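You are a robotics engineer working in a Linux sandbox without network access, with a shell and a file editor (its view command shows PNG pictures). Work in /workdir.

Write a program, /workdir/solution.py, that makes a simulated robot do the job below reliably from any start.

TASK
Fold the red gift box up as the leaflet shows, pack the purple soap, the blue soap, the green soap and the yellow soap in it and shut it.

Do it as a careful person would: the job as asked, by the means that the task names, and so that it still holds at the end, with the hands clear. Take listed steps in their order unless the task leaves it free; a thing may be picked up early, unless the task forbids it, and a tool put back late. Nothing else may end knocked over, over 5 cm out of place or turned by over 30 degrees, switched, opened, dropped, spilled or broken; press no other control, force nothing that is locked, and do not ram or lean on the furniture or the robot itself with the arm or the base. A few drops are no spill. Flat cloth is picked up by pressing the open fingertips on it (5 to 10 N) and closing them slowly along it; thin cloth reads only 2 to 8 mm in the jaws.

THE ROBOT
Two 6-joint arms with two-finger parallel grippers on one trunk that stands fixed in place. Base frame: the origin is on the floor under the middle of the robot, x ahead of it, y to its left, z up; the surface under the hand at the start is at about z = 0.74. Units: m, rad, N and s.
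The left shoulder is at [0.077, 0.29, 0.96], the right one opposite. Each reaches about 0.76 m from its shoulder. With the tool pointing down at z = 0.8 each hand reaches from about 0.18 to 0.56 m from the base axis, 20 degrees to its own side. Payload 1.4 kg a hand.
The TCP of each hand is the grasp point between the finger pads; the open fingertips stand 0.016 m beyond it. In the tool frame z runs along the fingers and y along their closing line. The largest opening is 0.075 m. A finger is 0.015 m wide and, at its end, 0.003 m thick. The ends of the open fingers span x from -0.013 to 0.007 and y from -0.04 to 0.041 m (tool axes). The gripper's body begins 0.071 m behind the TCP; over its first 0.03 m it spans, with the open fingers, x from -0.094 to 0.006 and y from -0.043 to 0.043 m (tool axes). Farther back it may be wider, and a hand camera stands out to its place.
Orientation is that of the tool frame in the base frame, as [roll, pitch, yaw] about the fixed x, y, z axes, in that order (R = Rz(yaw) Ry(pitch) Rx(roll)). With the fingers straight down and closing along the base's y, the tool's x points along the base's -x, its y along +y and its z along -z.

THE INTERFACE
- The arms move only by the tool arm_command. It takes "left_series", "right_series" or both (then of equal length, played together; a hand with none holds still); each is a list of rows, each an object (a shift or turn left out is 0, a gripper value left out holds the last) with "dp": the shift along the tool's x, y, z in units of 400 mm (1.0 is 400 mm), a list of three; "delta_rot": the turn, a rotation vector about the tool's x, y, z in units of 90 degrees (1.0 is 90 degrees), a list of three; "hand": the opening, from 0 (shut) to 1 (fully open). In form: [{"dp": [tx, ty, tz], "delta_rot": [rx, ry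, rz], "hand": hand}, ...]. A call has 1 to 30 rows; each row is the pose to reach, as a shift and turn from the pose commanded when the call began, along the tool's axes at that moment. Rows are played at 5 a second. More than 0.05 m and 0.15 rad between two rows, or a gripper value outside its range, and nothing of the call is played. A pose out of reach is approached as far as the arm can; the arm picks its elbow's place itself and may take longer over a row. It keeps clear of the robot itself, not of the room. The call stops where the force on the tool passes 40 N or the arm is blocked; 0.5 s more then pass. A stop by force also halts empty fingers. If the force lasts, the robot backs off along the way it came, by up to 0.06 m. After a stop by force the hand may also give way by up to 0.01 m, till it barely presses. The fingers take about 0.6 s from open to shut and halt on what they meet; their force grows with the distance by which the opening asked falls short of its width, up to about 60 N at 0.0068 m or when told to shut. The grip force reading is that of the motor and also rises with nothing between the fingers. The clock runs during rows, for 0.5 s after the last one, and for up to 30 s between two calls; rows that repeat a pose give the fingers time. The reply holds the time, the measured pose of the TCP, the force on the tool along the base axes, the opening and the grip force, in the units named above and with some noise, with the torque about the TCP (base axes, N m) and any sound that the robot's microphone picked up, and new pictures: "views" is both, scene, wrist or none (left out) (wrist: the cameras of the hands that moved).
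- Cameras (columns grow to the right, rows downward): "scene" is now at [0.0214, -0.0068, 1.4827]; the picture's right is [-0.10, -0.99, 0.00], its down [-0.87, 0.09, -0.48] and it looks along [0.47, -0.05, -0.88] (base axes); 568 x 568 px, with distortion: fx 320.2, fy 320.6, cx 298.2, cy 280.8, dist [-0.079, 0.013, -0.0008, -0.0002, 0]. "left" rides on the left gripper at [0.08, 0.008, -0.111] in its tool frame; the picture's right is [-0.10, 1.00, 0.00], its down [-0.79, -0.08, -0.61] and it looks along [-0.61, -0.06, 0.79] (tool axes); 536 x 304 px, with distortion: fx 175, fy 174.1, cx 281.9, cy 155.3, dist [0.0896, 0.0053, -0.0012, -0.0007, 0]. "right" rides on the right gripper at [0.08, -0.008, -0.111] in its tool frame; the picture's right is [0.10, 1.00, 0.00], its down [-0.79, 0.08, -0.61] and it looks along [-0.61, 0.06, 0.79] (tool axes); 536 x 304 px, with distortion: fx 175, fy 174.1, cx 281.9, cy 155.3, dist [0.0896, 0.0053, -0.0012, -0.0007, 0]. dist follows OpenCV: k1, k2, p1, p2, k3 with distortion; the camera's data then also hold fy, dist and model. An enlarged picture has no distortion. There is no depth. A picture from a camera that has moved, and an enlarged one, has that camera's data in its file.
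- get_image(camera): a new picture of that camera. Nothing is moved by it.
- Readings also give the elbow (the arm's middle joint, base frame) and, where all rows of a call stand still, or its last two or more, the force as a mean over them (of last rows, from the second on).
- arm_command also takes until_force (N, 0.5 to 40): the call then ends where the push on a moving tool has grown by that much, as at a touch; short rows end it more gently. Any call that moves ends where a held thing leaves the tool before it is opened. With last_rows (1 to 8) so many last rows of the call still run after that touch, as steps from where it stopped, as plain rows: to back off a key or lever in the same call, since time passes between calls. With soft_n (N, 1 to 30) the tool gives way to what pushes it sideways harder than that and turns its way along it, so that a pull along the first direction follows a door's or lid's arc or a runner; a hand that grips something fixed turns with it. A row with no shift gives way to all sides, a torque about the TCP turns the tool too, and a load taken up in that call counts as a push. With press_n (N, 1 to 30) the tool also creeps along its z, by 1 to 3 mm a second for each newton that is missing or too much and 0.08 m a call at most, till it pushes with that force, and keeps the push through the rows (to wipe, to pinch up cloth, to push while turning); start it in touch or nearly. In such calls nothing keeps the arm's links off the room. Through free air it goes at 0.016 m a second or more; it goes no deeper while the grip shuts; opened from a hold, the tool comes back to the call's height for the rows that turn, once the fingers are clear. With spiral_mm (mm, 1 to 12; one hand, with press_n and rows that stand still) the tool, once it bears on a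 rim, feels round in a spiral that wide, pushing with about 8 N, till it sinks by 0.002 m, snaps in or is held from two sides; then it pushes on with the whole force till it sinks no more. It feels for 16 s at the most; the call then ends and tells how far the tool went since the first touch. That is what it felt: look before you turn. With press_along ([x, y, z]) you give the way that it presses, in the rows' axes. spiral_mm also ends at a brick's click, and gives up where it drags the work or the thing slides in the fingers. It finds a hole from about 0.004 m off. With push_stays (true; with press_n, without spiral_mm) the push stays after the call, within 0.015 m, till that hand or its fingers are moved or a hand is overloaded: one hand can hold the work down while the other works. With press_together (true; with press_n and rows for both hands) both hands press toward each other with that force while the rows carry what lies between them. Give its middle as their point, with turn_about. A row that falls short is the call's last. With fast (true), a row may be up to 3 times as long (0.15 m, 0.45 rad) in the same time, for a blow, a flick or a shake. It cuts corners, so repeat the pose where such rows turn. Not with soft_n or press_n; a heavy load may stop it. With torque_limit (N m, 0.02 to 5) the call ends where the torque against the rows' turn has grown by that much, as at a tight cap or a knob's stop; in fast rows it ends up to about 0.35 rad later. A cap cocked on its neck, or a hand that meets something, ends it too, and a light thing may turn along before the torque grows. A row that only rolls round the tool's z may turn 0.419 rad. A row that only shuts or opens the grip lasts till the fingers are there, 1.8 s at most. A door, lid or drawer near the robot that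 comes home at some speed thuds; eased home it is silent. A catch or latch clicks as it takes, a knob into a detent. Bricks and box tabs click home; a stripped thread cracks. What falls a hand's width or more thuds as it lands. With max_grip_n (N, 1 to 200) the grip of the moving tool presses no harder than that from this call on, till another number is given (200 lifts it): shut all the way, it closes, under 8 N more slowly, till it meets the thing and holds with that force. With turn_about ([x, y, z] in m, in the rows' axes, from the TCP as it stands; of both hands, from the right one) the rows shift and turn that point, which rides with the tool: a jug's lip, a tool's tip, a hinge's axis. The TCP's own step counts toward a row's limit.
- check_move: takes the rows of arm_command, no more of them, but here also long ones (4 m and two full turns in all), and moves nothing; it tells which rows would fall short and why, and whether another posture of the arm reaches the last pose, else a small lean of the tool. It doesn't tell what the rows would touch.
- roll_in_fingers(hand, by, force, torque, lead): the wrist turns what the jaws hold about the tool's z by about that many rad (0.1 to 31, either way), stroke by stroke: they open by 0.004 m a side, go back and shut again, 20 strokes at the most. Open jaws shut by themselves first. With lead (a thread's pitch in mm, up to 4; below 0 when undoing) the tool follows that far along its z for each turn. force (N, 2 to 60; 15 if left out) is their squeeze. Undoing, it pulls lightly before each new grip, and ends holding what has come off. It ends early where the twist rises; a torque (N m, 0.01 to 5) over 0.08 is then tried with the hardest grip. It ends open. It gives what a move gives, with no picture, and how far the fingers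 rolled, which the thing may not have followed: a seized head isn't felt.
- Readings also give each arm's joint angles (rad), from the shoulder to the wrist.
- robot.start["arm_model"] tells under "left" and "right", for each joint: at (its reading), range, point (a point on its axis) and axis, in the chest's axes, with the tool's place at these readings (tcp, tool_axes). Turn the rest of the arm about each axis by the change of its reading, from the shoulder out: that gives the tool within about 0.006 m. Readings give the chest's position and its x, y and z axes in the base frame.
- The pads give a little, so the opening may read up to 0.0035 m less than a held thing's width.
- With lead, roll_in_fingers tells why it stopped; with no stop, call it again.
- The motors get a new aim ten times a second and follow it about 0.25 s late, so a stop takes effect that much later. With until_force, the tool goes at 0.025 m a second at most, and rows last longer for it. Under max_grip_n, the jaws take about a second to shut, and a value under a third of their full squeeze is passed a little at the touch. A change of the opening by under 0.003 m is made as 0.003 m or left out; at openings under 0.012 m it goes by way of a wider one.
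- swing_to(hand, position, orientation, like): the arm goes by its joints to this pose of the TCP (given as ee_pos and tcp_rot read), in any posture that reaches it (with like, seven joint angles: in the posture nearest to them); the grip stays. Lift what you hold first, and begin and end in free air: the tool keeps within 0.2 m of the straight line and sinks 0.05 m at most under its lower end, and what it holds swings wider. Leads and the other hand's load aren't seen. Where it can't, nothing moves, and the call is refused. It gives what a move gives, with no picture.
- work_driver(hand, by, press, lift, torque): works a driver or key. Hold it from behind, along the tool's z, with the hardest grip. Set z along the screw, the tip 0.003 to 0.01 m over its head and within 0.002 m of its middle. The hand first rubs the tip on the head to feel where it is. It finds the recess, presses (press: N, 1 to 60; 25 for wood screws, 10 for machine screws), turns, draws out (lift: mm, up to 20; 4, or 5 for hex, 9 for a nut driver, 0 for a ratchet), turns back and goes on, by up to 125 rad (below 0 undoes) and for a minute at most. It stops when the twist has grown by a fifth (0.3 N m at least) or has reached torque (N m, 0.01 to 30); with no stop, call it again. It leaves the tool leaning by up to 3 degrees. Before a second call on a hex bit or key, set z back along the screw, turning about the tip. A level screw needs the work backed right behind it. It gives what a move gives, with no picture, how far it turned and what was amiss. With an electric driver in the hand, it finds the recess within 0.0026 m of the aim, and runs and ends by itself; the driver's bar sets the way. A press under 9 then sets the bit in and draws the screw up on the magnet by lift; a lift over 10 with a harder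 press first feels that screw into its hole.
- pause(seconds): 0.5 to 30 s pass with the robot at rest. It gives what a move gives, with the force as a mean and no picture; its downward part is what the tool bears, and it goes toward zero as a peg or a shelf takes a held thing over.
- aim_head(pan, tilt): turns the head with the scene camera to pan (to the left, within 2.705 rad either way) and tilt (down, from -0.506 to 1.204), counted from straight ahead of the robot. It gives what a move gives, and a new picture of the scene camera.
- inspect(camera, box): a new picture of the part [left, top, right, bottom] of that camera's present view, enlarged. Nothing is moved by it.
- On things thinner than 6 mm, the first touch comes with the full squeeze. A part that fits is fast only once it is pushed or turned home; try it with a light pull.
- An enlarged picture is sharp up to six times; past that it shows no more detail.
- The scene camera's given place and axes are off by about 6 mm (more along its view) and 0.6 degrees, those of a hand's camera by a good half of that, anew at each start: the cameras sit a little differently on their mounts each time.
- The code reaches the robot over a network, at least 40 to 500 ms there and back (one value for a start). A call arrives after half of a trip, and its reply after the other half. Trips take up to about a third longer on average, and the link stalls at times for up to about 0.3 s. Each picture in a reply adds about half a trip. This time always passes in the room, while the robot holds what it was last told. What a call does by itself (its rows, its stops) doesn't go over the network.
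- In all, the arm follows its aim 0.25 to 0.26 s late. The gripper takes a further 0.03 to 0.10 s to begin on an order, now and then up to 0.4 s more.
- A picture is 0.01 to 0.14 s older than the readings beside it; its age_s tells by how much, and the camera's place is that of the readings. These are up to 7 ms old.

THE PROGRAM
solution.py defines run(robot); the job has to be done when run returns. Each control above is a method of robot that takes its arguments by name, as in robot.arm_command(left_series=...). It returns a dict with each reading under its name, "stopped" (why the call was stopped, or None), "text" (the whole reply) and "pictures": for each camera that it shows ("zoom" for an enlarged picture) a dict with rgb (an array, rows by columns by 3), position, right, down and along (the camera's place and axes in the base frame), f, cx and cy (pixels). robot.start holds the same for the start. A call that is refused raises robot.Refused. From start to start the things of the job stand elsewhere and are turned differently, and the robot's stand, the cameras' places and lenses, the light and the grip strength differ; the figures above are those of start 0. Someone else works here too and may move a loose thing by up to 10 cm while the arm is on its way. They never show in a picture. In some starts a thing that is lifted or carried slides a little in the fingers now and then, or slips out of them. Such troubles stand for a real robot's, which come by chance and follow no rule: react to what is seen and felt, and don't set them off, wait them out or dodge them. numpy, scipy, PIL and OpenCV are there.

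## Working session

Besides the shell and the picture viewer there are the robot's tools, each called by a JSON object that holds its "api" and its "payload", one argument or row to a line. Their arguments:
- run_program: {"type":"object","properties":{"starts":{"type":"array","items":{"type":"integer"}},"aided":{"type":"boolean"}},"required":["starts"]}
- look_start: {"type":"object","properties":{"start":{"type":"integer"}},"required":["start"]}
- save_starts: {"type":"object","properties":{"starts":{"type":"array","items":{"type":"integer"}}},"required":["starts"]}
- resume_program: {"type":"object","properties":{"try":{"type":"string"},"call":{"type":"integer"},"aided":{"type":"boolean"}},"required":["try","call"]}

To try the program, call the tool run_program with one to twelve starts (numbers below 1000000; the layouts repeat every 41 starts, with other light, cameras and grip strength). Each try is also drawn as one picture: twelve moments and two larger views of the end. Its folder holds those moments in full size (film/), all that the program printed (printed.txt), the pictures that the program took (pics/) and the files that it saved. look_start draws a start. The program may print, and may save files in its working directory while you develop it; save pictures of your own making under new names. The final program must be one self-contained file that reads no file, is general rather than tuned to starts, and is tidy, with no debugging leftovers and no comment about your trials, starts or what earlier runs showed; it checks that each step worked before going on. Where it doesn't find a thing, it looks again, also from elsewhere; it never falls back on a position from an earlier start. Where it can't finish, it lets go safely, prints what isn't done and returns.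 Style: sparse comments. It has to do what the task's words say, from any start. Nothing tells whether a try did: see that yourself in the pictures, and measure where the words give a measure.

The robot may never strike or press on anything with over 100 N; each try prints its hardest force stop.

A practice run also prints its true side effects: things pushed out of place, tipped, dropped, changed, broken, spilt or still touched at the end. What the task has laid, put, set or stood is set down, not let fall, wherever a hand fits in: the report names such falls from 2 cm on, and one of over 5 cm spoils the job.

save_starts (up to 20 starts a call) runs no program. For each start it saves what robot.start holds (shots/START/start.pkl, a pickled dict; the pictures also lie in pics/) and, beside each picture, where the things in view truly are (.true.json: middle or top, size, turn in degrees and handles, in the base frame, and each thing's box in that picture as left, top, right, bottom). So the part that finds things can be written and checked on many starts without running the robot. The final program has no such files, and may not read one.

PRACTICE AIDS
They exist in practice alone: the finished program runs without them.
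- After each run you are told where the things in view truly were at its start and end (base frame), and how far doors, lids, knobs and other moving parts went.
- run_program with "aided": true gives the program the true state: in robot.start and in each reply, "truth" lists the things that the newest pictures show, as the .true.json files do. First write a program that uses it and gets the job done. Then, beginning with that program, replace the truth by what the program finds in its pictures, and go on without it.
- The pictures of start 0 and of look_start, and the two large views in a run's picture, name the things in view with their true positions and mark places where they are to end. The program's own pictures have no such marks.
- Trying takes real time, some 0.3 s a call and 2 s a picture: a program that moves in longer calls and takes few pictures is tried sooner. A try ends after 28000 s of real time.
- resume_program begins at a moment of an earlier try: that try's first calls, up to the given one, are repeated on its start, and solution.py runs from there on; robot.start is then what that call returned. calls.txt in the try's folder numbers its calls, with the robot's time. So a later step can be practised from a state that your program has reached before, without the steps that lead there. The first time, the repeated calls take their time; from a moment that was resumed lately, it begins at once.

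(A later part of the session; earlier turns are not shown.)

```bash
cd /workdir && cat src/i_plan.py src/g_rig.py src/c_box.py
```

```text
AMPLE, GOOD = 15, 5
BULK = np.r_[N_FINGERS - 4, N_FINGERS + np.array([1, 7, 9, 10]), N_HAND + np.array([0, 2, 4, 6])]


def loads_at(place, loads):
    return np.concatenate([loads[..., :3] @ place[:3, :3].T, loads[..., 3:] @ place[:3, :3].T], -1)


def in_reach(rig, hand, path, place, steps):
    """The ways of a path that the hand can reach: their numbers, merits, postures and postures to ask for."""
    arm = rig.arm[hand]
    poses = place @ path.poses[:, steps]
    q = arm.solve(poses)
    off_edge = np.where(poses[..., 2, 3] < TABLE + 0.012, rig.room.depth(poses[..., :3, 3]) / MM - 8, 99)
    merit = np.minimum(path.spare, np.minimum(leeway(arm.asked(q)), off_edge).min(1))
    ways = np.flatnonzero(merit > 0)
    q = q[ways]
    asked = q + give(hand, q, loads_at(place, path.loads[ways][:, steps]))
    strain = np.linalg.norm((arm.at(asked) - poses[ways])[..., :3, 3], axis=-1)
    # A tightly folded arm reads its force badly.
    unfolded = np.where(path.loads[ways][:, steps, 2] < -10, (2.7 - q[..., 2]) * 25, 99)
    ease = np.minimum.reduce([leeway(arm.asked(asked)), (0.095 - strain) * 500, unfolded])
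    return ways, np.minimum(merit[ways], ease.min(1)), q, asked


def in_the_clear(rig, hand, path, place, steps, most, soaps, moving=()):
    """The best of those ways, rated also for what the arm might run into, with their spheres."""
    ways, merit, q, asked = in_reach(rig, hand, path, place, steps)
    wrist = links(hand, q)[0] @ np.r_[WRIST, 1]
    near = np.minimum(distances(wrist[..., :3], rig.room.fixtures + ROBOT_BLOCKS).min(1) / MM - 40, merit)
    best = np.argsort(-np.minimum(near, AMPLE) - 0.3 * path.liking[ways])[:most]
    best = best[near[best] > 0]
    ways, merit = ways[best], merit[best]
    true, asked = (spheres(hand, p[best], path.openings[steps]) for p in (q, asked))
    spare = np.minimum.reduce([rig.room.off_fixtures(true), off_itself(true), off_itself(asked) + 0.003])
    if soaps:
        spare = np.minimum(spare, 2 * off_things(true, soaps, False))
    for i, step in enumerate(steps):
        arm = true[:, i, N_HAND:] - place[:3, 3]
        blocks = [TOP] + path.boxes[step].blocks(moving)
        spare[:, i] = np.minimum(spare[:, i], (distances(arm @ place[:3, :3], blocks) - LINK_RADII - 0.008).min(-1))
    merit = np.minimum(merit, spare.min(1) / MM)
    return tuple(v[merit > 0] for v in (ways, merit, true, asked))


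def box_fits(room, corners, place):
    """Millimetres between the box and the fixtures, or by which it is safely on the table."""
    clear = distances(apply(place, corners), room.fixtures + ROBOT_BLOCKS[1:]).min() / MM
    return min(clear, room.depth(place[:3, 3]) / MM - 75)


def best_pair(liking, merit, arms, i, j, rounds):
    """Of the pairs of ways i and j, the best once the room between the arms is counted in."""
    (true_a, asked_a), (true_b, asked_b) = arms
    merit = np.minimum(merit, apart(asked_a[:, :, BULK][i], RADII[BULK], asked_b[:, :, BULK][j], RADII[BULK]).min(1) / MM - 11)
    order = np.argsort(-(merit + liking))
    order, best = order[merit[order] > 0], (-9, 0)
    for k in np.array_split(order[:20 * rounds], rounds):
        if not len(k) or merit[k[0]] + liking[k[0]] < best[0] + 1:
            break
        for P, Q, margin in ((true_a, true_b, 8), (asked_a, asked_b, 5)):
            merit[k] = np.minimum(merit[k], apart(P[i[k]], RADII, Q[j[k]], RADII).min(1) / MM - margin)
        best = max(best, max(zip(np.where(merit[k] > 0, merit[k] + liking[k], -9), k)))
    return best


def best_way(rig, job, place, soaps=(), thorough=False):
    """Score, working hand, and the numbers of its way and of the helper's."""
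    best = (-9, None, 0, 0)
    limit = min(AMPLE, box_fits(rig.room, job.corners, place))
    steps = np.union1d(spaced(len(job.work.boxes), 24), job.keys) if thorough else job.keys
    care = 3 if thorough else 1
    for hand in SIDE if limit > 0 else ():
        a, merit_a, *arm_a = in_the_clear(rig, hand, job.work, place, steps, 30 * care, soaps, job.moving)
        if not len(a) or (np.minimum(merit_a, limit) + job.work.liking[a]).max() < best[0]:
            continue
        b, merit_b, *arm_b = in_the_clear(rig, OTHER[hand], job.helper, place, steps, 80 * care, soaps)
        i, j = np.nonzero(np.abs(job.work.line[a, None] - job.helper.line[b]) < 0.025)
        liking = job.work.liking[a[i]] + job.helper.liking[b[j]]
        merit = np.minimum(np.minimum(merit_a[i], merit_b[j]), limit)
        keep = np.argsort(-(merit + liking))[:900 * care]
        i, j = i[keep], j[keep]
        score, k = best_pair(liking[keep], merit[keep], (arm_a, arm_b), i, j, 4 * care ** 2)
        if score > best[0]:
            best = (score, hand, a[i[k]], b[j[k]])
    return best


def places_around(room, box, turnable):
    """Places for the box on a grid over the table, and what it costs to get there."""
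    start = apply(inv(room.edge), box.T[:3, 3])
    square = np.arctan2(-room.edge[1, 0], -room.edge[0, 0])
    square += np.pi * (abs(wrap(box.yaw - square)) > np.pi / 2)
    yaws = square + np.arange(-45, 46, 11.25) * DEG if turnable else [box.yaw]
    depth, along, yaw = every(np.arange(0.095, 0.31, 0.025), start[1] + np.arange(-8, 9) * 0.045, yaws)
    places = pose(apply(room.edge, np.c_[depth, along, 0 * depth]) * [1, 1, 0], turn(yaw[:, None] * UP))
    cost = np.hypot(depth - start[0], along - start[1]) / 0.06 + np.abs(wrap(yaw - box.yaw)) / 0.5
    near = np.linalg.norm(places[:, :2, 3] - [0.25, 0], axis=1) < 0.48
    return places[near], cost[near]


def find_place(rig, jobs, box, soaps=(), allowed=None):
    """The place that suits the next job, and as many as can be of those after it."""
    places, cost = places_around(rig.room, box, can_turn(box))
    value = np.full(len(places), -99.0)
    for k in np.argsort(cost):
        if cost[k] > 10 + 3 * min(len(jobs) - 1, 3) - value.max():
            break
        if allowed and not allowed(places[k]):
            continue
        score = best_way(rig, jobs[0], places[k], soaps)[0]
        value[k] = min(score, 10) - cost[k] - 20 * (score < 0)
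        for job in jobs[1:4] if score > 4 and value[k] + 9 > value.max() else ():
            if best_way(rig, job, places[k], soaps)[0] < GOOD + 1:
                break
            value[k] += 3
    best = (-99, None)
    for k in np.argsort(-value)[:12]:
        if value[k] < max(best[0], -25):
            break
        quick, sure = (min(best_way(rig, jobs[0], places[k], soaps, thorough)[0], 10) for thorough in (False, True))
        if sure > 0 and value[k] + sure - quick > best[0]:
            best = (value[k] + sure - quick, places[k])
    return best[1]


def can_turn(box):
    return any(55 < box.angles[name] < 110 for name in ("side+", "side-"))
class Rig:
    """Moves the hands to true poses and keeps them clear of the room."""

    def __init__(self, robot):
        self.robot, self.reply = robot, robot.start
        self.arm = {hand: Arm(hand, robot.start) for hand in SIDE}
        self.asked = {hand: self.arm[hand].read(robot.start) for hand in SIDE}
        self.opening = {hand: robot.start[hand + "_opening"] for hand in SIDE}
        self.trim = {hand: np.zeros(3) for hand in SIDE}
        self.room, self.box, self.clicks, self.halted = Room(), None, 0, set()
        self.white = {camera: white_of(picture) for camera, picture in robot.start["pictures"].items()}
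        self.scene, self.skew, self.last_look = None, np.eye(4), None
        self.rng = np.random.default_rng(0)

    def call(self, name, **arguments):
        reply = getattr(self.robot, name)(**arguments)
        if "left_ee_pos" in reply:
            self.reply = reply
        self.clicks += reply["text"].count("click")
        return reply

    def inside(self):
        return [name for name, T in self.room.soaps.items() if in_tray(self.box, T)]

    def note(self, box):
        """Notes how the box stands now; the soaps in it have gone along."""
        for name in self.inside():
            self.room.soaps[name] = box.T @ inv(self.box.T) @ self.room.soaps[name]
        self.box = box

    def where(self, hand):
        """A load bends the joints further than their readings show."""
        arm = self.arm[hand]
        read = arm.read(self.reply)
        bent = joints(hand, self.asked[hand]) - joints(hand, read)
        return arm.at(arm.solve(arm.true(read)) - UNSEEN_GIVE * bent)

    def aim(self, hand):
        return shifted(self.arm[hand].true(self.asked[hand]), -self.trim[hand])

    def posture(self, hand):
        return self.arm[hand].solve(self.where(hand))

    def width(self, hand):
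        return self.reply[hand + "_opening"]

    def body(self, hand):
        return spheres(hand, self.posture(hand), self.width(hand))

    def balls(self):
        return np.concatenate([np.c_[self.body(hand), RADII] for hand in SIDE])

    def loaded(self, hand, T, force, torque=(0, 0, 0)):
        """The pose to ask for so that the soft arm, standing at T, exerts this force and torque."""
        q = self.arm[hand].solve(T)
        return self.arm[hand].at(q + give(hand, q, np.concatenate(np.broadcast_arrays(force, torque), -1)))

    def force_for(self, hand, T, shift):
        """The change of force that moves the fingertips so far."""
        return np.linalg.solve((self.loaded(hand, T, 0.1 * np.eye(3)) - self.loaded(hand, T, 0 * UP))[:, :3, 3], 0.1 * shift)

    def rows(self, hand, steps):
        start, out = self.asked[hand] @ inv(TIP), []
        for T, opening in steps:
            step = inv(start) @ T @ inv(TIP)
            out.append({"dp": (step[:3, 3] / 0.4).tolist(), "delta_rot": (rotvec(step) / (np.pi / 2)).tolist(),
                        "hand": float(np.clip(opening / JAWS, 0, 1))})
        return out

    def play(self, paths, **options):
        """Plays lists of poses, or of (pose, opening), for one hand or both. Tells whether all went through."""
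        steps = {hand: [(self.asked[hand], self.opening[hand])] for hand in paths}
        for row in zip(*paths.values()):
            goals = {hand: item if isinstance(item, tuple) else (item, steps[hand][-1][1])
                     for hand, item in zip(paths, row)}
            ways = {hand: gap(steps[hand][-1][0], self.arm[hand].order(shifted(T, self.trim[hand])))
                    for hand, (T, _) in goals.items()}
            n = int(max(max(np.linalg.norm(d[:3]) / 0.046, np.linalg.norm(d[3:]) / 0.145) for d in ways.values())) + 1
            for hand, d in ways.items():
                steps[hand] += [(nudged(steps[hand][-1][0], d * (i + 1) / n), goals[hand][1]) for i in range(n)]
        first, tries = 1, 0
        while first < max(map(len, steps.values())):
            part = {hand: steps[hand][first:first + 30] for hand in paths}
            leads = {hand: between(self.asked[hand], part[hand][0][0], 0.047, 0.147) for hand in paths}
            extra = max(map(len, leads.values())) - 1
            for hand in paths:
                lead = [leads[hand][min(i, len(leads[hand]) - 1)] for i in range(extra)]
                part[hand] = ([(T, part[hand][0][1]) for T in lead] + part[hand])[:30]
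            reply = self.call("arm_command", **{h + "_series": self.rows(h, part[h]) for h in paths}, **options)
            cut = reply["stopped"] or "out of reach" in reply["text"] or "now the measured" in reply["text"]
            for hand in paths:
                self.asked[hand], self.opening[hand] = part[hand][-1]
                if cut:
                    self.asked[hand] = self.arm[hand].read(reply)
                    self.halted.add(hand)
            slip = re.search(r"row (\d+) [^\n]*held thing left", reply["text"])
            if slip and tries < 4:
                first, tries = first + max(0, int(slip[1]) - 1 - extra), tries + 1
            elif cut:
                return False
            else:
                first += 30 - extra
        return True

    def move(self, hand, T, opening=None, step=0.04, rest=0, **options):
        opening = self.opening[hand] if opening is None else opening
        path = between(self.aim(hand), T, step, min(step * 5, 0.14)) + [T] * rest
        return self.play({hand: [(T, opening) for T in path]}, **options)

    def merit(self, hand, poses, opening, box=None, alone=False, without=(), touching=False):
        """Millimetres of room to spare for each pose."""
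        q = self.arm[hand].solve(poses)
        merit = leeway(self.arm[hand].asked(q))
        able = merit > 0
        if not able.any():
            return merit
        others = [] if alone else [self.body(OTHER[hand])]
        spare = self.room.clearance(spheres(hand, q[able], opening), box or self.box, others, without, touching)
        merit[able] = np.minimum(merit[able], spare / MM)
        return merit

    def travel(self, hand, T, opening=None):
        """Goes to T by a clear way, and notes how far the arm sags there."""
        opening = self.opening[hand] if opening is None else opening
        arm, other = self.arm[hand], self.body(OTHER[hand])
        if hand in self.halted:
            # After a stop, only a reading in free air tells what the arm is now told.
            self.asked[hand], self.trim[hand] = arm.read(self.reply), np.zeros(3)
            self.halted.remove(hand)
        widest = max(opening, self.width(hand))
        start, goal = arm.solve(self.aim(hand)), arm.solve(T)

        def spare(q):
            P = spheres(hand, q, widest)
            ahead = dot(P[:, N_HAND + 2] - P[:, -1], unit(P[:, -1] - [0.06, 0.3 * SIDE[hand], 0.96]))
            return np.minimum(self.room.clearance(P, self.box, [other]), ahead - 0.06)

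        for margin in (0.02, 0.008, 0.0):
            way = find_way(start, goal, spare, margin, self.rng)
            if way:
                break
        else:
            raise Failed(f"there is no clear way for the {hand} hand")
        self.trim[hand] *= UP
        arrived = self.play({hand: [(pose, opening) for pose in poses_along(arm, way, 0.045)]})
        if arrived:
            self.trim[hand] = np.clip(self.trim[hand] + (T - self.where(hand))[:3, 3], -0.012, 0.012) * UP
        return arrived

    def stand_aside(self, *hands):
        """Takes the hands where they hide least of the work from the head's camera."""
        sights = np.concatenate([self.box.corners()] + [np.tile(T[:3, 3], (5, 1)) for T in self.room.soaps.values()])
        for hand in hands or sorted(SIDE, key=lambda hand: -self.where(hand)[2, 3]):
            way, reach, z = every(np.arange(-10, 100, 15) * DEG, (0.16, 0.22, 0.28), (0.95, 1.02, 1.09))
            out = np.c_[np.cos(way), SIDE[hand] * np.sin(way), 0 * way]
            poses = pose([0.06, 0.3 * SIDE[hand], 0] + out * reach[:, None] + UP * z[:, None], frame(-UP, -out))
            q = self.arm[hand].solve(poses)
            hides = [hidden(self.scene.T[:3, 3], sights, np.c_[P, RADII + 0.03]).mean() for P in spheres(hand, q, JAWS)]
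            merit = self.merit(hand, poses, JAWS)
            value = np.minimum(merit, 15) - 200 * (merit < 2) - 100 * np.array(hides) - 9 * (np.abs(way) < 0.3)
            best = np.argmax(value - 4 * np.abs(q - self.posture(hand)).max(1))
            if np.abs(q[best] - self.posture(hand)).max() > 0.1:
                self.travel(hand, poses[best])

    def back_off(self, *hands):
        """Lets go and lifts the hands straight up from wherever they have got to."""
        for hand in hands:
            T = self.where(hand)
            opening = min(JAWS, self.width(hand) + 0.012) if self.width(hand) > 0.002 else 0
            self.play({hand: [(T, opening)] * 3 + [shifted(backed(T, d), 2 * d * UP) for d in (0.005, 0.012, 0.02)]},
                      max_grip_n=200)
# The blank in mm: x to its right side, y to the lid. Each panel has a parent, the middle of its crease,
# the way from there to its free edge, and an outline.
def mirrored(half):
    return half + [(-x, y) for x, y in half[::-1]]


PANELS = {
    "base": (None, (0, 0), (1, 0), mirrored([(91.5, -86.5), (91.5, 86.5)])),
    "front": ("base", (0, -86.5), (0, -1), mirrored([(91.5, -86.5), (91.5, -134.6)])),
    "rim": ("front", (0, -134.6), (0, -1), mirrored([(88.5, -134.6), (88.5, -141.4)])),
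    "inner": ("rim", (0, -141.4), (0, -1),
              mirrored([(88.5, -141.4), (85.5, -186), (68, -186), (66, -189), (34, -189), (32, -186)])),
    "back": ("base", (0, 86.5), (0, 1), mirrored([(91.5, 86.5), (91.5, 134.5)])),
    "lid": ("back", (0, 134.5), (0, 1), mirrored([(87, 134.5), (87, 297.7)])),
    "flap": ("lid", (0, 297.7), (0, 1), mirrored([(82, 297.7), (71, 336.5)]))}
for _mark, _s in (("+", 1), ("-", -1)):
    for _name, _parent, _crease, _way, _outline in (
            ("side", "base", (91.5, 0), (1, 0), [(91.5, -83.2), (139.7, -83.2), (139.7, 83.2), (91.5, 83.2)]),
            ("front ear", "side" + _mark, (116, -83.2), (0, -1),
             [(94.5, -83.2), (94.5, -141.7), (128, -141.7), (138, -121.5), (138, -83.2)]),
            ("back ear", "side" + _mark, (116, 83.2), (0, 1),
             [(94.5, 83.2), (94.5, 139.7), (128, 139.7), (138, 119.5), (138, 83.2)]),
            ("wing", "lid", (87, 216), (1, 0),
             [(87, 143), (96, 145.5), (106, 152), (116, 165), (127, 184), (127, 276), (87, 290)])):
        PANELS[_name + _mark] = (_parent, (_s * _crease[0], _crease[1]), (_s * _way[0], _way[1]),
                                 [(_s * x, y) for x, y in _outline])
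HALF_CARD = 1.5 * MM
FLAT, OUTLINE, EXTENT = {}, {}, {}
for _name, (_parent, _crease, _way, _outline) in PANELS.items():
    FLAT[_name] = pose(MM * np.r_[_crease, 0], frame(UP, np.r_[_way, 0.0]))
    _P = apply(inv(FLAT[_name]), MM * np.c_[_outline, np.zeros(len(_outline))])
    OUTLINE[_name] = _P if np.cross(_P, np.roll(_P, -1, 0))[:, 2].sum() > 0 else _P[::-1]
    EXTENT[_name] = pose((_P.max(0) + _P.min(0)) / 2), (_P.max(0) - _P.min(0)) / 2 + HALF_CARD * UP
CREASES = [name for name in PANELS if name != "base"]
JOINT = {name: inv(FLAT[PANELS[name][0]]) @ FLAT[name] for name in CREASES}


def hinge(degrees):
    c, s = np.cos(degrees * DEG), np.sin(degrees * DEG)
    return np.array([[c, 0, -s, 0], [0, 1, 0, 0], [s, 0, c, 0], [0, 0, 0, 1]])


def lying(x, y, yaw):
    return pose([x, y, TABLE + HALF_CARD], turn([0, 0, yaw]))


HOME = lying(0, 0, 0)


class Box:
    """The base's pose and each crease's angle in degrees."""

    def __init__(self, T, angles=None):
        self.T = T
        self.angles = dict(angles or dict.fromkeys(CREASES, 0.0))

    def but(self, angles=(), T=None):
        return Box(self.T if T is None else T, {**self.angles, **dict(angles)})

    @cached_property
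    def frames(self):
        F = {"base": self.T}
        for name in CREASES:
            F[name] = F[PANELS[name][0]] @ JOINT[name] @ hinge(self.angles[name])
        return F

    def point(self, x, y, z):
        return apply(self.T, MM * np.array([x, y, z - 1.5]))

    def blocks(self, without=()):
        return [(F @ EXTENT[name][0], EXTENT[name][1]) for name, F in self.frames.items() if name not in without]

    def corners(self):
        return np.concatenate([apply(F, OUTLINE[name]) for name, F in self.frames.items()])

    def footprint(self):
        """Points all over the card, where it is near the table."""
        P = np.concatenate([apply(T, every(*(np.linspace(-h, h, int(h / 0.008) + 2) for h in half[:2]), (0,)).T)
                            for T, half in self.blocks()])
        return P[P[:, 2] < TABLE + 0.06]

    @property
    def place(self):
        """The move along the table that takes a box from HOME to here."""
        return self.T @ inv(HOME)

    @property
    def yaw(self):
        return np.arctan2(self.T[1, 0], self.T[0, 0])
```

```bash
cd /workdir && cat src/l_soap.py src/j_eyes.py
```

```text
SPOTS = [(x, y) for y in (39, -26) for x in (-40, 40)]
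OPEN_FOR_SOAP, SHUT_ON_SOAP, OFF_SOAP = 0.07, 0.03, 0.053


def soap_grips(alongs=(-0.026, -0.02, -0.011, 0, 0.011, 0.02, 0.026)):
    """Poses of a hand in a soap's axes; the jaws close across its width."""
    flip, tilt, along = every((0, 180), range(-56, 57, 7), alongs)
    R = turn(flip[:, None] * DEG * UP) @ turn(tilt[:, None] * DEG * EY) @ np.diag([-1.0, 1, -1])
    height = -0.005 + 0.007 * np.abs(np.sin(tilt * DEG))
    return pose(np.c_[along, 0 * along, height], R), -np.abs(tilt) / 14 - np.abs(along) * 100


def stances(T, rolls, pitches=(0,)):
    """A soap at T, also tipped a little with one edge still down."""
    roll, pitch = every(rolls, pitches) * DEG
    R = turn(roll[:, None] * EX) @ turn(pitch[:, None] * EY)
    return T @ pose(UP * (np.abs(R[:, 2]) @ SOAP / 2 - SOAP[2] / 2)[:, None], R), -(np.abs(roll) + np.abs(pitch)) * 12


def soap_points(T):
    return apply(T, every((-0.5, -0.17, 0.17, 0.5), (-0.5, 0, 0.5), (-0.5,)).T * SOAP)


def lowest_way(rig, name, hand, postures, grip):
    """The hand's poses by way of these postures, each as low as is clear; or None."""
    arm = rig.arm[hand]
    counts = np.abs(np.diff(postures, axis=0)).max(1) / 0.1 + np.linalg.norm(np.diff(arm.at(postures)[:, :3, 3], axis=0), axis=1) / 0.025
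    poses = arm.at(np.concatenate([np.linspace(a, b, int(n) + 3) for a, b, n in zip(postures, postures[1:], counts)]))
    under = np.array([soap_points(T) for T in poses @ inv(grip)])
    drop = UP * (TABLE - under[..., 2].min(1))[:, None]
    poses, under = shifted(poses, drop), under + drop[:, None]
    if rig.room.depth(under.mean(1)).min() < 0.03:
        return None
    blocks = rig.box.blocks() + rig.room.soap_blocks([name]) + rig.room.fixtures
    heights = np.full(len(poses), np.inf)
    for height in (0.015, 0.036, 0.066, 0.085):
        todo = np.flatnonzero(np.isinf(heights))
        todo = todo[distances(under[todo] + height * UP, blocks).min(1) > 0.012 + 0.013 * (height < 0.03)] if len(todo) else todo
        if len(todo):
            heights[todo[rig.merit(hand, shifted(poses[todo], height * UP), SOAP[1], without=[name]) > 1]] = height
    if np.isinf(heights).any():
        return None
    heights = np.max([np.pad(heights, 2, "edge")[i:i + len(heights)] for i in range(5)], 0)
    return shifted(poses, heights[:, None] * UP)


def low_way(rig, name, hand, first, last, grip):
    """The lowest way from above the soap to above its goal: straight, or round what stands between."""
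    a, b = rig.arm[hand].solve(np.array([first, last]))
    middle, aside = rig.arm[hand].at((a + b) / 2), np.cross(UP, unit(gap(first, last)[:3] + 1e-6))
    vias = [[]] + [[rig.arm[hand].solve(shifted(middle, d * aside))] for d in (0.06, -0.06, 0.12, -0.12, 0.19, -0.19)]
    ways = [lowest_way(rig, name, hand, np.array([a, *via, b]), grip) for via in vias]
    return min((way for way in ways if way is not None), key=lambda way: (way[:, 2, 3] - first[2, 3]).sum(), default=None)


def any_way(rig, name, hand, first, last, grip):
    """A way over the table that may rise higher."""
    arm, room, other = rig.arm[hand], rig.room, rig.body(OTHER[hand])
    blocks = [TOP] + rig.box.blocks() + room.soap_blocks([name]) + room.fixtures

    def spare(q):
        P = np.array([soap_points(T) for T in arm.at(q) @ inv(grip)])
        return np.minimum.reduce([room.clearance(spheres(hand, q, SOAP[1]), rig.box, [other], [name]),
                                  distances(P, blocks).min(1) - 0.012, room.depth(P.mean(1)) - 0.02])

    ends = arm.solve(shifted(np.array([first, last]), 0.04 * UP))
    way = spare(ends).min() > 0 and leeway(arm.asked(ends)).min() > 0 and find_way(*ends, spare, 0.005, rig.rng)
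    return np.array([arm.at(ends[0])] + poses_along(arm, way, 0.03)) if way else None


def plan_carry(rig, name, start, goals, likings):
    """The best way to take a soap to one of these poses: the hand, its poses on the way and the goal."""
    grips, liking = soap_grips()
    starts, start_liking = stances(start, (0, -11, 11))
    options = []
    for hand in SIDE:
        merit = rig.merit(hand, starts[:, None] @ grips, OPEN_FOR_SOAP, without=[name], touching=True)
        value = np.where(merit > 0, np.minimum(merit, 8) + start_liking[:, None] + liking, -99)
        mine = []
        for g in np.argsort(-value.max(0))[:max(24, 6000 // len(goals))]:
            s = np.argmax(value[:, g])
            if value[s, g] < -90:
                break
            merit = rig.merit(hand, goals @ grips[g], OFF_SOAP, without=[name], touching=True)
            total = np.where(merit > 0, np.minimum(merit, 8) + likings + value[s, g], -99)
            mine += [(total[k], hand, g, s, k) for k in np.argsort(-total)[:2] if total[k] > -90]
        options += sorted(mine, reverse=True)[:14]
    options.sort(reverse=True)
    for find, (_, hand, g, s, k) in [(low_way, option) for option in options] + [(any_way, option) for option in options[:4]]:
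        first, last = starts[s] @ grips[g], goals[k] @ grips[g]
        way = find(rig, name, hand, first, last, grips[g])
        if way is not None:
            return hand, first, way, last, goals[k]
    return None


def take(rig, name, hand, first):
    """Looks at the soap from close by, feels with open fingers what it lies on, and grips it. Gives the hand's pose."""
    rig.travel(hand, shifted(first, 0.05 * UP), OPEN_FOR_SOAP)
    offset = soap_offset(rig, name, hand)
    if offset is None:
        return None
    first = offset @ first
    floor = shifted(first, -0.005 * UP)
    if not rig.play({hand: between(rig.aim(hand), floor, 0.013) + [rig.loaded(hand, floor, -2 * UP)] * 2}):
        return None
    first = shifted(first, np.clip((rig.where(hand) - floor)[2, 3], -0.008, 0.025) * UP)
    return first if rig.play({hand: [first] + [(first, SHUT_ON_SOAP)] * 4}) else None


def carry(rig, name, hand, first, way, last, goal):
    def holding():
        return SOAP[1] - 0.007 < rig.width(hand) < SOAP[1] + 0.008

    taken = take(rig, name, hand, first)
    done = taken is not None and holding()
    if done:
        across = between(taken, shifted(way[0], max(0, (taken - first)[2, 3]) * UP), 0.015) + list(way[1:])
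        lower = between(way[-1], shifted(last, 0.001 * UP), 0.012) + [last]
        done = all(rig.play({hand: rows}) and holding() for rows in (across, lower))
    if done:
        rig.play({hand: [(last, OFF_SOAP)] * 4 + between(last, shifted(last, 0.07 * UP), 0.02)})
        rig.room.soaps[name] = level(goal, TABLE + 2 * HALF_CARD * in_tray(rig.box, goal))
    else:
        if holding():
            rig.move(hand, shifted(rig.where(hand), -0.08 * UP), step=0.008, until_force=12)
        rig.back_off(hand)
    rig.stand_aside(hand)
    see_soaps(rig)


def packed(box, T):
    """Whether a soap lies flat in the tray and leaves room for the wings and the flap."""
    P = apply(inv(box.T), soap_points(T)) / MM
    return np.abs(P[:, 0]).max() < 82 and P[:, 1].min() > -64 and P[:, 1].max() < 83 and P[:, 2].max() < 8


def packing_hand(box):
    """The hand on the side away from the lid."""
    return min(SIDE, key=lambda hand: SIDE[hand] * box.T[1, 1])


def table_spots(rig, name, passed, hand):
    """Poses on the table near a hand that are clear of the other soaps and of these points."""
    room, shoulder = rig.room, np.array([0.06, 0.3 * SIDE[hand], TABLE])
    middle = apply(inv(room.edge), shoulder)[1]
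    depth, along, yaw = every(np.arange(0.042, 0.42, 0.02), middle + np.arange(-0.6, 0.6, 0.02), (0, 25, -25, 90))
    P = apply(room.edge, np.c_[depth, along, 0 * depth + SOAP[2] / 2])
    x, y, _ = (P - shoulder).T
    near = (np.hypot(x, y) < np.where(yaw < 90, 0.675, 0.5)) & (P[:, 0] > 0.26) & (distances(P, room.fixtures) > 0.08)
    spots = pose(P, turn((np.arctan2(y, x) + yaw * DEG)[:, None] * UP))[near & (room.depth(P) > 0.04)]
    P = np.array([soap_points(T) for T in spots])
    clear = cKDTree(passed[:, :2]).query(P[..., :2], distance_upper_bound=0.1)[0].min(1) > 0.02
    return spots[clear & (distances(P, room.soap_blocks([name])).min(1) > 0.027)]


def ease(rig, hand, spots, box, grips=None):
    """How well a hand could take a soap from each of these poses, were the other soaps gone."""
    grips, liking = grips or soap_grips((-0.011, 0.011))
    merit = rig.merit(hand, spots[:, None] @ grips, OPEN_FOR_SOAP, box, True, HUES, True)
    return np.where(merit > 0, np.minimum(merit, 8) + liking + 5, 0).max(1)


def set_down_at(rig, name, spots, liking):
    order = np.argsort(-liking - rig.rng.uniform(0, 1, len(liking)))
    for some in (order[:100], rig.rng.permutation(order[100:])[:150]):
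        goals = np.concatenate([spots[some], spots[some] @ pose(R=turn(np.pi * UP))])
        plan = len(some) and plan_carry(rig, name, rig.room.soaps[name], goals, np.tile(liking[some], 2))
        if plan:
            carry(rig, name, *plan)
            return True
    return False


def hooks(T, way, rng):
    """Poses in which the shut fingers lie over the soap's edge, so that they can draw it this way."""
    back = -way @ T[:3, :3]
    axis = np.argmax(np.abs(back[:2]) / SOAP[:2] ** 0.5)
    edge = np.clip(back * SOAP[axis] / 2 / abs(back[axis]), 0.009 - SOAP / 2, SOAP / 2 - 0.009)
    edge[axis] = np.sign(back[axis]) * SOAP[axis] / 2
    out = np.sign(back[axis]) * np.eye(3)[axis]
    R = leaning(rng, 6000, 68)
    R = R[(lean_of(R) > 40) & (R[:, :, 2] @ out > 0.4)]
    P = SHUT_FINGERS @ np.swapaxes(R, 1, 2)
    rows = np.arange(len(R))
    lowest = P[rows, np.argmin(P[..., 2], 1)]
    behind = (lowest @ out)[:, None] - P @ out - 0.009
    k = np.argmin(np.where(behind > 0, P[..., 2], 1), 1)
    good = (behind[rows, k] < 0.004) & (P[rows, k, 2] - lowest[:, 2] > 0.0028)
    return T @ pose(edge + UP * SOAP[2] / 2 - P[rows, k], R)[good]


def draw_nearer(rig, name):
    """Draws a soap that no hand can take hold of toward one of them."""
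    T, room = rig.room.soaps[name], rig.room
    blocks = rig.box.blocks() + room.soap_blocks([name]) + room.fixtures
    options = []
    for hand, angle in itertools.product(SIDE, range(-45, 46, 15)):
        shoulder = unit([0.06 - T[0, 3], 0.3 * SIDE[hand] - T[1, 3], 0])
        way = turn(angle * DEG * UP) @ shoulder
        lengths = np.arange(0.01, 0.085, 0.01)
        P = soap_points(T) + UP * 0.003 + lengths[:, None, None] * way
        free = (distances(P, blocks).min(1) > np.minimum(lengths / 2, 0.012)) & (room.depth(P).min(1) > 0.015)
        shift = 0.01 * np.cumprod(free).sum() * way
        if shift @ shoulder > 0.018:
            poses = hooks(T, way, rig.rng)
            merit = np.minimum(*(rig.merit(hand, shifted(poses, d), 0, without=[name]) for d in (0 * shift, shift)))
            value = np.where(merit > 0, np.minimum(merit, 6) - lean_of(poses) / 5, -99)
            gain = shift @ shoulder * 100 + 3 * (hand == packing_hand(rig.box))
            options += [(value[k] + gain, hand, poses[k], shift) for k in np.argsort(-value)[:1] if value[k] > -90]
    if not options:
        return False
    _, hand, start, shift = max(options, key=lambda option: option[0])
    press(rig, hand, start, 3, shift, 1.1)
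    rig.stand_aside(hand)
    room.soaps[name] = shifted(T, shift)
    see_soaps(rig)
    return True


def park(rig, name, passed, box):
    """Takes a soap to a spot clear of these points, from which it can be fetched when the box stands so."""
    spots = table_spots(rig, name, passed, packing_hand(box))
    value = ease(rig, packing_hand(box), spots, box)
    spots, value = spots[value > 4], value[value > 4]
    blocked = (np.linalg.norm(spots[:, None, :2, 3] - spots[:, :2, 3], axis=-1) < 0.08).sum(1)
    return set_down_at(rig, name, spots, value - 7 * blocked / max(len(spots), 1))


def fetch(rig, name, passed):
    """Brings a soap that is hard to reach better within reach of the packing hand."""
    hand = packing_hand(rig.box)
    now = ease(rig, hand, rig.room.soaps[name][None], rig.box)[0]
    if now > 9.5:
        return False
    spots = table_spots(rig, name, passed, hand)
    value = ease(rig, hand, spots, rig.box)
    return set_down_at(rig, name, spots[value > now + 2], value[value > now + 2]) or (now < 7 and draw_nearer(rig, name))


def clear_the_table(rig, now, later, box):
    """Moves the soaps out of the way of what comes now, and if it can be, of all that comes later too."""
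    def in_the_way(points):
        tree = cKDTree(points[:, :2])
        return [name for name in names if tree.query(soap_points(rig.room.soaps[name])[:, :2])[0].min() < 0.011]

    for _ in range(14):
        names = [name for name, T in rig.room.soaps.items() if not (folded(rig.box, "back") and in_tray(rig.box, T))]
        names.sort(key=lambda name: rig.room.soaps[name][0, 3])
        far = [name for name in names if ease(rig, packing_hand(box), rig.room.soaps[name][None], box)[0] < 3]
        if not (any(any(park(rig, name, later, box) for name in group) or any(fetch(rig, name, now) for name in group)
                    for group in (far, in_the_way(later))) or any(park(rig, name, now, rig.box) for name in in_the_way(now))):
            return


def free_spots(rig, name):
    """Poses in the tray that are clear of the other soaps, with how much they are liked."""
    box, goals, likings = rig.box, [np.zeros((0, 4, 4))], [[]]
    for (x, y), flip in itertools.product(SPOTS, (0, np.pi)):
        T = pose(box.point(x, y, 3) + UP * SOAP[2] / 2, box.T[:3, :3] @ turn(flip * UP))
        if distances(soap_points(T) + 0.005 * UP, rig.room.soap_blocks([name])).min() > 0.002:
            poses, liking = stances(T, (0, -12, 12), (0, -9, 9, -18, 18))
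            goals.append(poses)
            likings.append(liking)
    return np.concatenate(goals), np.concatenate(likings)


def pack_one(rig, name):
    goals, likings = free_spots(rig, name)
    plan = len(goals) and plan_carry(rig, name, rig.room.soaps[name], goals, likings)
    if plan:
        carry(rig, name, *plan)
    return bool(plan)


def hand_on(rig, name):
    """Takes a soap to a spot from which fewer moves bring it into the tray."""
    grips, liking = soap_grips((-0.011, 0.011))
    spots = np.concatenate([rig.rng.permutation(table_spots(rig, name, rig.box.footprint(), hand))[:400] for hand in SIDE])
    spots = spots[np.linalg.norm(spots[:, :2, 3] - rig.room.soaps[name][:2, 3], axis=1) > 0.03]
    starts, ends = (np.array([rig.merit(hand, poses[:, None] @ grips, opening, None, True, [name], True) for hand in SIDE])
                    for poses, opening in ((spots, OPEN_FOR_SOAP), (free_spots(rig, name)[0], OFF_SOAP)))
    for moves in (1, 2):
        ends = ends.max(1, keepdims=True, initial=0)
        value = np.where((starts > 3) & (ends > 0.5), np.minimum(starts, 8) + np.minimum(ends, 5) + liking, 0).max((0, 2))
        if set_down_at(rig, name, spots[value > 2], value[value > 2]):
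            return True
        ends = starts[:, value > 2]
    return False


def make_room(rig, names):
    """Moves the box to where one of these soaps can be put in, or else anywhere away from them."""
    room, (grips, _) = rig.room, soap_grips()
    places, cost = places_around(room, rig.box, True)
    inside, corners = inv(rig.box.place) @ free_spots(rig, names[0])[0][::4], rim_of(rig.box.but(T=HOME))
    options = []
    for k in np.argsort(cost + rig.rng.uniform(0, 1.5, len(cost))):
        box = rig.box.but(T=places[k] @ HOME)
        if (cost[k] > 0.7 and box_fits(room, corners, places[k]) > 10
                and way_for_box(room, rig.box, places[k], room.soap_blocks(rig.inside()))[1] > 0.003):
            merit = [np.minimum(*(rig.merit(hand, poses[:, None] @ grips, OPEN_FOR_SOAP, box, True, HUES, True).max(0, initial=0)
                                  for poses in (np.array([room.soaps[name] for name in names]), places[k] @ inside)))
                     for hand in SIDE]
            options.append((min(np.max(merit), 5) - cost[k] / 2, k))
        if len(options) > 60:
            break
    if options:
        move_box(rig, places[max(options)[1]])


def pack(rig):
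    """Puts the soaps in one by one. Those out of reach are brought nearer; if that doesn't help, the box is moved."""
    for to_go in range(len(HUES), 0, -1):
        for attempt in range(14):
            see_box(rig)
            names = [name for name, T in rig.room.soaps.items() if not packed(rig.box, T)]
            if len(names) < to_go:
                break
            names.sort(key=lambda name: np.linalg.norm(rig.room.soaps[name][:2, 3] - rig.box.T[:2, 3]))
            names = list(np.roll(names, -(attempt // 2)))
            ways = (pack_one,) if attempt % 5 == 4 else (pack_one, hand_on, draw_nearer)
            if not any(way(rig, name) for way in ways for name in names):
                make_room(rig, names)
        else:
            raise Failed("the soaps are not all in the box")
def view_of(rig, camera, picture=None):
    picture = picture or rig.call("get_image", camera=camera)["pictures"][camera]
    T = rig.arm[camera].camera(rig.arm[camera].read(rig.reply)) if camera in SIDE else camera_pose(picture) @ rig.skew
    return View(picture, T, rig.white[camera], rig.balls()).cover(*rig.room.leaflet)


def close_view(rig, P):
    """An enlarged picture of these points from the head's camera."""
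    pixels = rig.scene.project(P)
    low, high = pixels.min(0), pixels.max(0)
    half = np.clip((high - low).max() / 2 + 18, 48, rig.scene.size.min() / 2)
    middle = np.clip((low + high) / 2, half, rig.scene.size - half)
    reply = rig.call("inspect", camera="scene", box=np.r_[middle - half, middle + half].astype(int).tolist())
    return view_of(rig, "scene", reply["pictures"]["zoom"])


def survey(rig):
    """Finds the blank, the table and the leaflet, and sets the head's camera right by the blank."""
    for hand in SIDE:
        for way in (rig.posture(hand)[0], -1.4):
            rig.travel(hand, rig.arm[hand].at([way, -0.45, 1.8, 1.42, np.pi / 2, 0]))
    pan, tilt = rig.robot.start["head pan, tilt"]
    for swing in (0, 0.45, -0.45, 0.9, -0.9):
        if swing:
            rig.call("aim_head", pan=pan + swing, tilt=tilt)
        rig.scene = view_of(rig, "scene")
        match = red_in(rig.scene)
        box = fit_box(match, search_box(rig.scene, Box(HOME), np.arange(72) * 5 * DEG), {}, (8, 4, 2, 1))
        if match.misfit(match.drawings(box)) < 0.3:
            break
    else:
        raise Failed("the red gift box is not to be seen")
    view = close_view(rig, box.corners())
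    rig.skew = inv(view.T) @ fit_camera(view, box, 0.008, 0.01, (4, 2, 1, 1))[0]
    rig.box, rig.scene.T, room = box, rig.scene.T @ rig.skew, rig.room
    foot = find_leaflet(rig.scene, box, room, find_table(rig.scene, box, room))
    room.leaflet = [leaflet_block(foot, 0.02)]
    room.fixtures = [leaflet_block(foot, 0.2), (room.edge @ pose([room.deep + 0.1, 0, 0]), np.array([0.1, 2, 2]))]


def see_box(rig, earlier=()):
    """Looks where the box is now, and how the panels stand whose earlier angles are given."""
    for attempt in range(3):
        rig.stand_aside()
        before = rig.box
        framed = np.r_[before.corners(), before.but(earlier).corners()]
        view = close_view(rig, framed)
        rig.last_look = framed, view.red + 1 - view.free
        box, misfit = find_box(view.cover(*rig.room.soap_blocks()), before, earlier)
        rig.note(box if misfit <= 0.45 else search_box(view_of(rig, "scene"), before, np.arange(72) * 5 * DEG))
        if misfit <= 0.45 and np.abs(gap(before.T, rig.box.T)[:2]).max() < 0.025:
            return
    if misfit > 0.45:
        raise Failed("the box is not to be seen as it should stand")


def box_still_there(rig):
    """Whether no red shows where the last look at the box found none."""
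    framed, red = rig.last_look
    new = (close_view(rig, framed).red > 0.8) & (cv2.dilate(np.float32(red), np.ones((5, 5))) < 0.3)
    return cv2.morphologyEx(np.uint8(new), cv2.MORPH_OPEN, np.ones((3, 3))).sum() < 150


def views_of_soaps(rig, missing):
    """Views that may show the missing soaps: where they were last, the whole table, and then from the hands."""
    room = rig.room
    if room.soaps:
        yield close_view(rig, np.concatenate([block_points(T, SOAP) for T in room.soaps.values()]))
    unseen = PLAN[::8, ::8].reshape(-1, 3)
    unseen = unseen[(room.depth(unseen) > 0) & (distances(unseen, room.fixtures) > 0.02)]
    for hand in (None, "left", "right", "left", "right"):
        if hand:
            spots = np.array([room.soaps[name][:3, 3] for name in missing if name in room.soaps] or unseen)
            poses, share = looks_at(rig, hand, spots, [0.35, 0, TABLE + 0.17], [0.25, 0.5, 0.06])
            if not len(poses) or not rig.travel(hand, poses[np.argmax(share + rig.rng.uniform(0, 0.2, len(share)))], JAWS):
                continue
            yield view_of(rig, hand)
            rig.stand_aside(hand)
        view = view_of(rig, "scene")
        spots = [T[:3, 3] for T, _ in (find_soap(view, name, rig.box, room) for name in missing) if T is not None]
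        if spots:
            yield close_view(rig, np.concatenate([block_points(pose(p), SOAP) for p in spots]))


def see_soaps(rig):
    missing, best = set(HUES), {}
    for count, view in enumerate(views_of_soaps(rig, missing)):
        for name in sorted(missing):
            T, misfit = find_soap(view, name, rig.box, rig.room)
            if misfit < best.get(name, np.inf):
                rig.room.soaps[name], best[name] = T, misfit
            if best.get(name, np.inf) < 0.12 + 0.3 * count:
                missing.remove(name)
        if not missing:
            break
    if missing - set(best):
        raise Failed(f"the {min(missing - set(best))} soap is not to be seen")


def look(rig, earlier=()):
    see_box(rig, earlier)
    if not rig.inside() or rig.box.angles["back"] + rig.box.angles["lid"] < 85:
        see_soaps(rig)


def soap_offset(rig, name, hand):
    """The small move that takes the soap from where it was seen to where the hand's camera has it; or None."""
    T, view = rig.room.soaps[name], view_of(rig, hand)
    if view.at(view.toward(T[:3, 3], rig.box).free, block_points(T, SOAP / 2, 4)[None]).mean() < 0.4:
        return np.eye(4)
    seen, misfit = find_soap(view, name, rig.box, rig.room, T[:3, 3])
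    if seen is None or np.linalg.norm(gap(T, seen)[:2]) > 0.022:
        return None
    # The picture doesn't tell how far off the hand is along the line of sight.
    d, sight = gap(T, seen), unit(T[:3, 3] - view.T[:3, 3])
    shift = d[:3] - (d[:3] @ sight) * sight
    return shifted(slid(T, [0, 0, wrap(d[5], np.pi)]), shift) @ inv(T) if misfit < 0.12 else np.eye(4)


def looks_at(rig, hand, P, middle, spread):
    """Free poses of a hand over the table, and the share of these points that its camera takes in from each."""
    arm, view = rig.arm[hand], view_of(rig, hand)
    poses = pose(middle + rig.rng.uniform(-1, 1, (2500, 3)) * spread, leaning(rig.rng, 2500, 50))
    poses = poses[rig.merit(hand, poses, JAWS) > 20]
    pixels = np.array([view.project(P, T @ arm.mount) for T in poses]).reshape(len(poses), len(P), 2)
    return poses, (view.inside(pixels) & ~((pixels[..., 1] > 130) & (np.abs(pixels[..., 0] - 280) < 140))).mean(1)


def viewpoints(rig, hand, count):
    """Postures as unlike each other as can be from which the hand's camera sees much of the blank."""
    poses, share = looks_at(rig, hand, rim_of(rig.box), rig.box.point(0, 0, 120), [0.16, 0.2, 0.05])
    poses = poses[share > min(0.45, 0.7 * share.max())]
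    Q = rig.arm[hand].solve(poses)
    chosen = [np.argmin(np.abs(Q - rig.posture(hand)).max(1))]
    while len(chosen) < count:
        chosen.append(np.argmax(np.linalg.norm((Q[:, None] - Q[chosen]) * [2, 2, 1, 1, 1, 0.6], axis=-1).min(1)))
    tour = chosen[:1]
    while len(tour) < len(set(chosen)):
        tour.append(min(set(chosen) - set(tour), key=lambda k: np.abs(Q[k] - Q[tour[-1]]).max()))
    return poses[tour]


def calibrate(rig, hand):
    """Learns an arm's errors from how its camera sees the blank."""
    arm = rig.arm[hand]
    for attempt in range(3):
        arm.views, arm.errors = [], 0 * arm.errors
        for T in viewpoints(rig, hand, 10):
            rig.travel(hand, T, JAWS)
            view = view_of(rig, hand).cover(*rig.room.soap_blocks())
            seen, doubt = fit_camera(view, rig.box, 0.015, 0.06, (16, 16, 8, 8, 4, 2))
            if doubt < 0.002:
                arm.learn(arm.read(rig.reply), seen)
        rig.stand_aside(hand)
        if not box_still_there(rig):
            look(rig)
        elif len(arm.views) > 4:
            return
    raise Failed(f"the {hand} hand's camera does not show the blank well")
```

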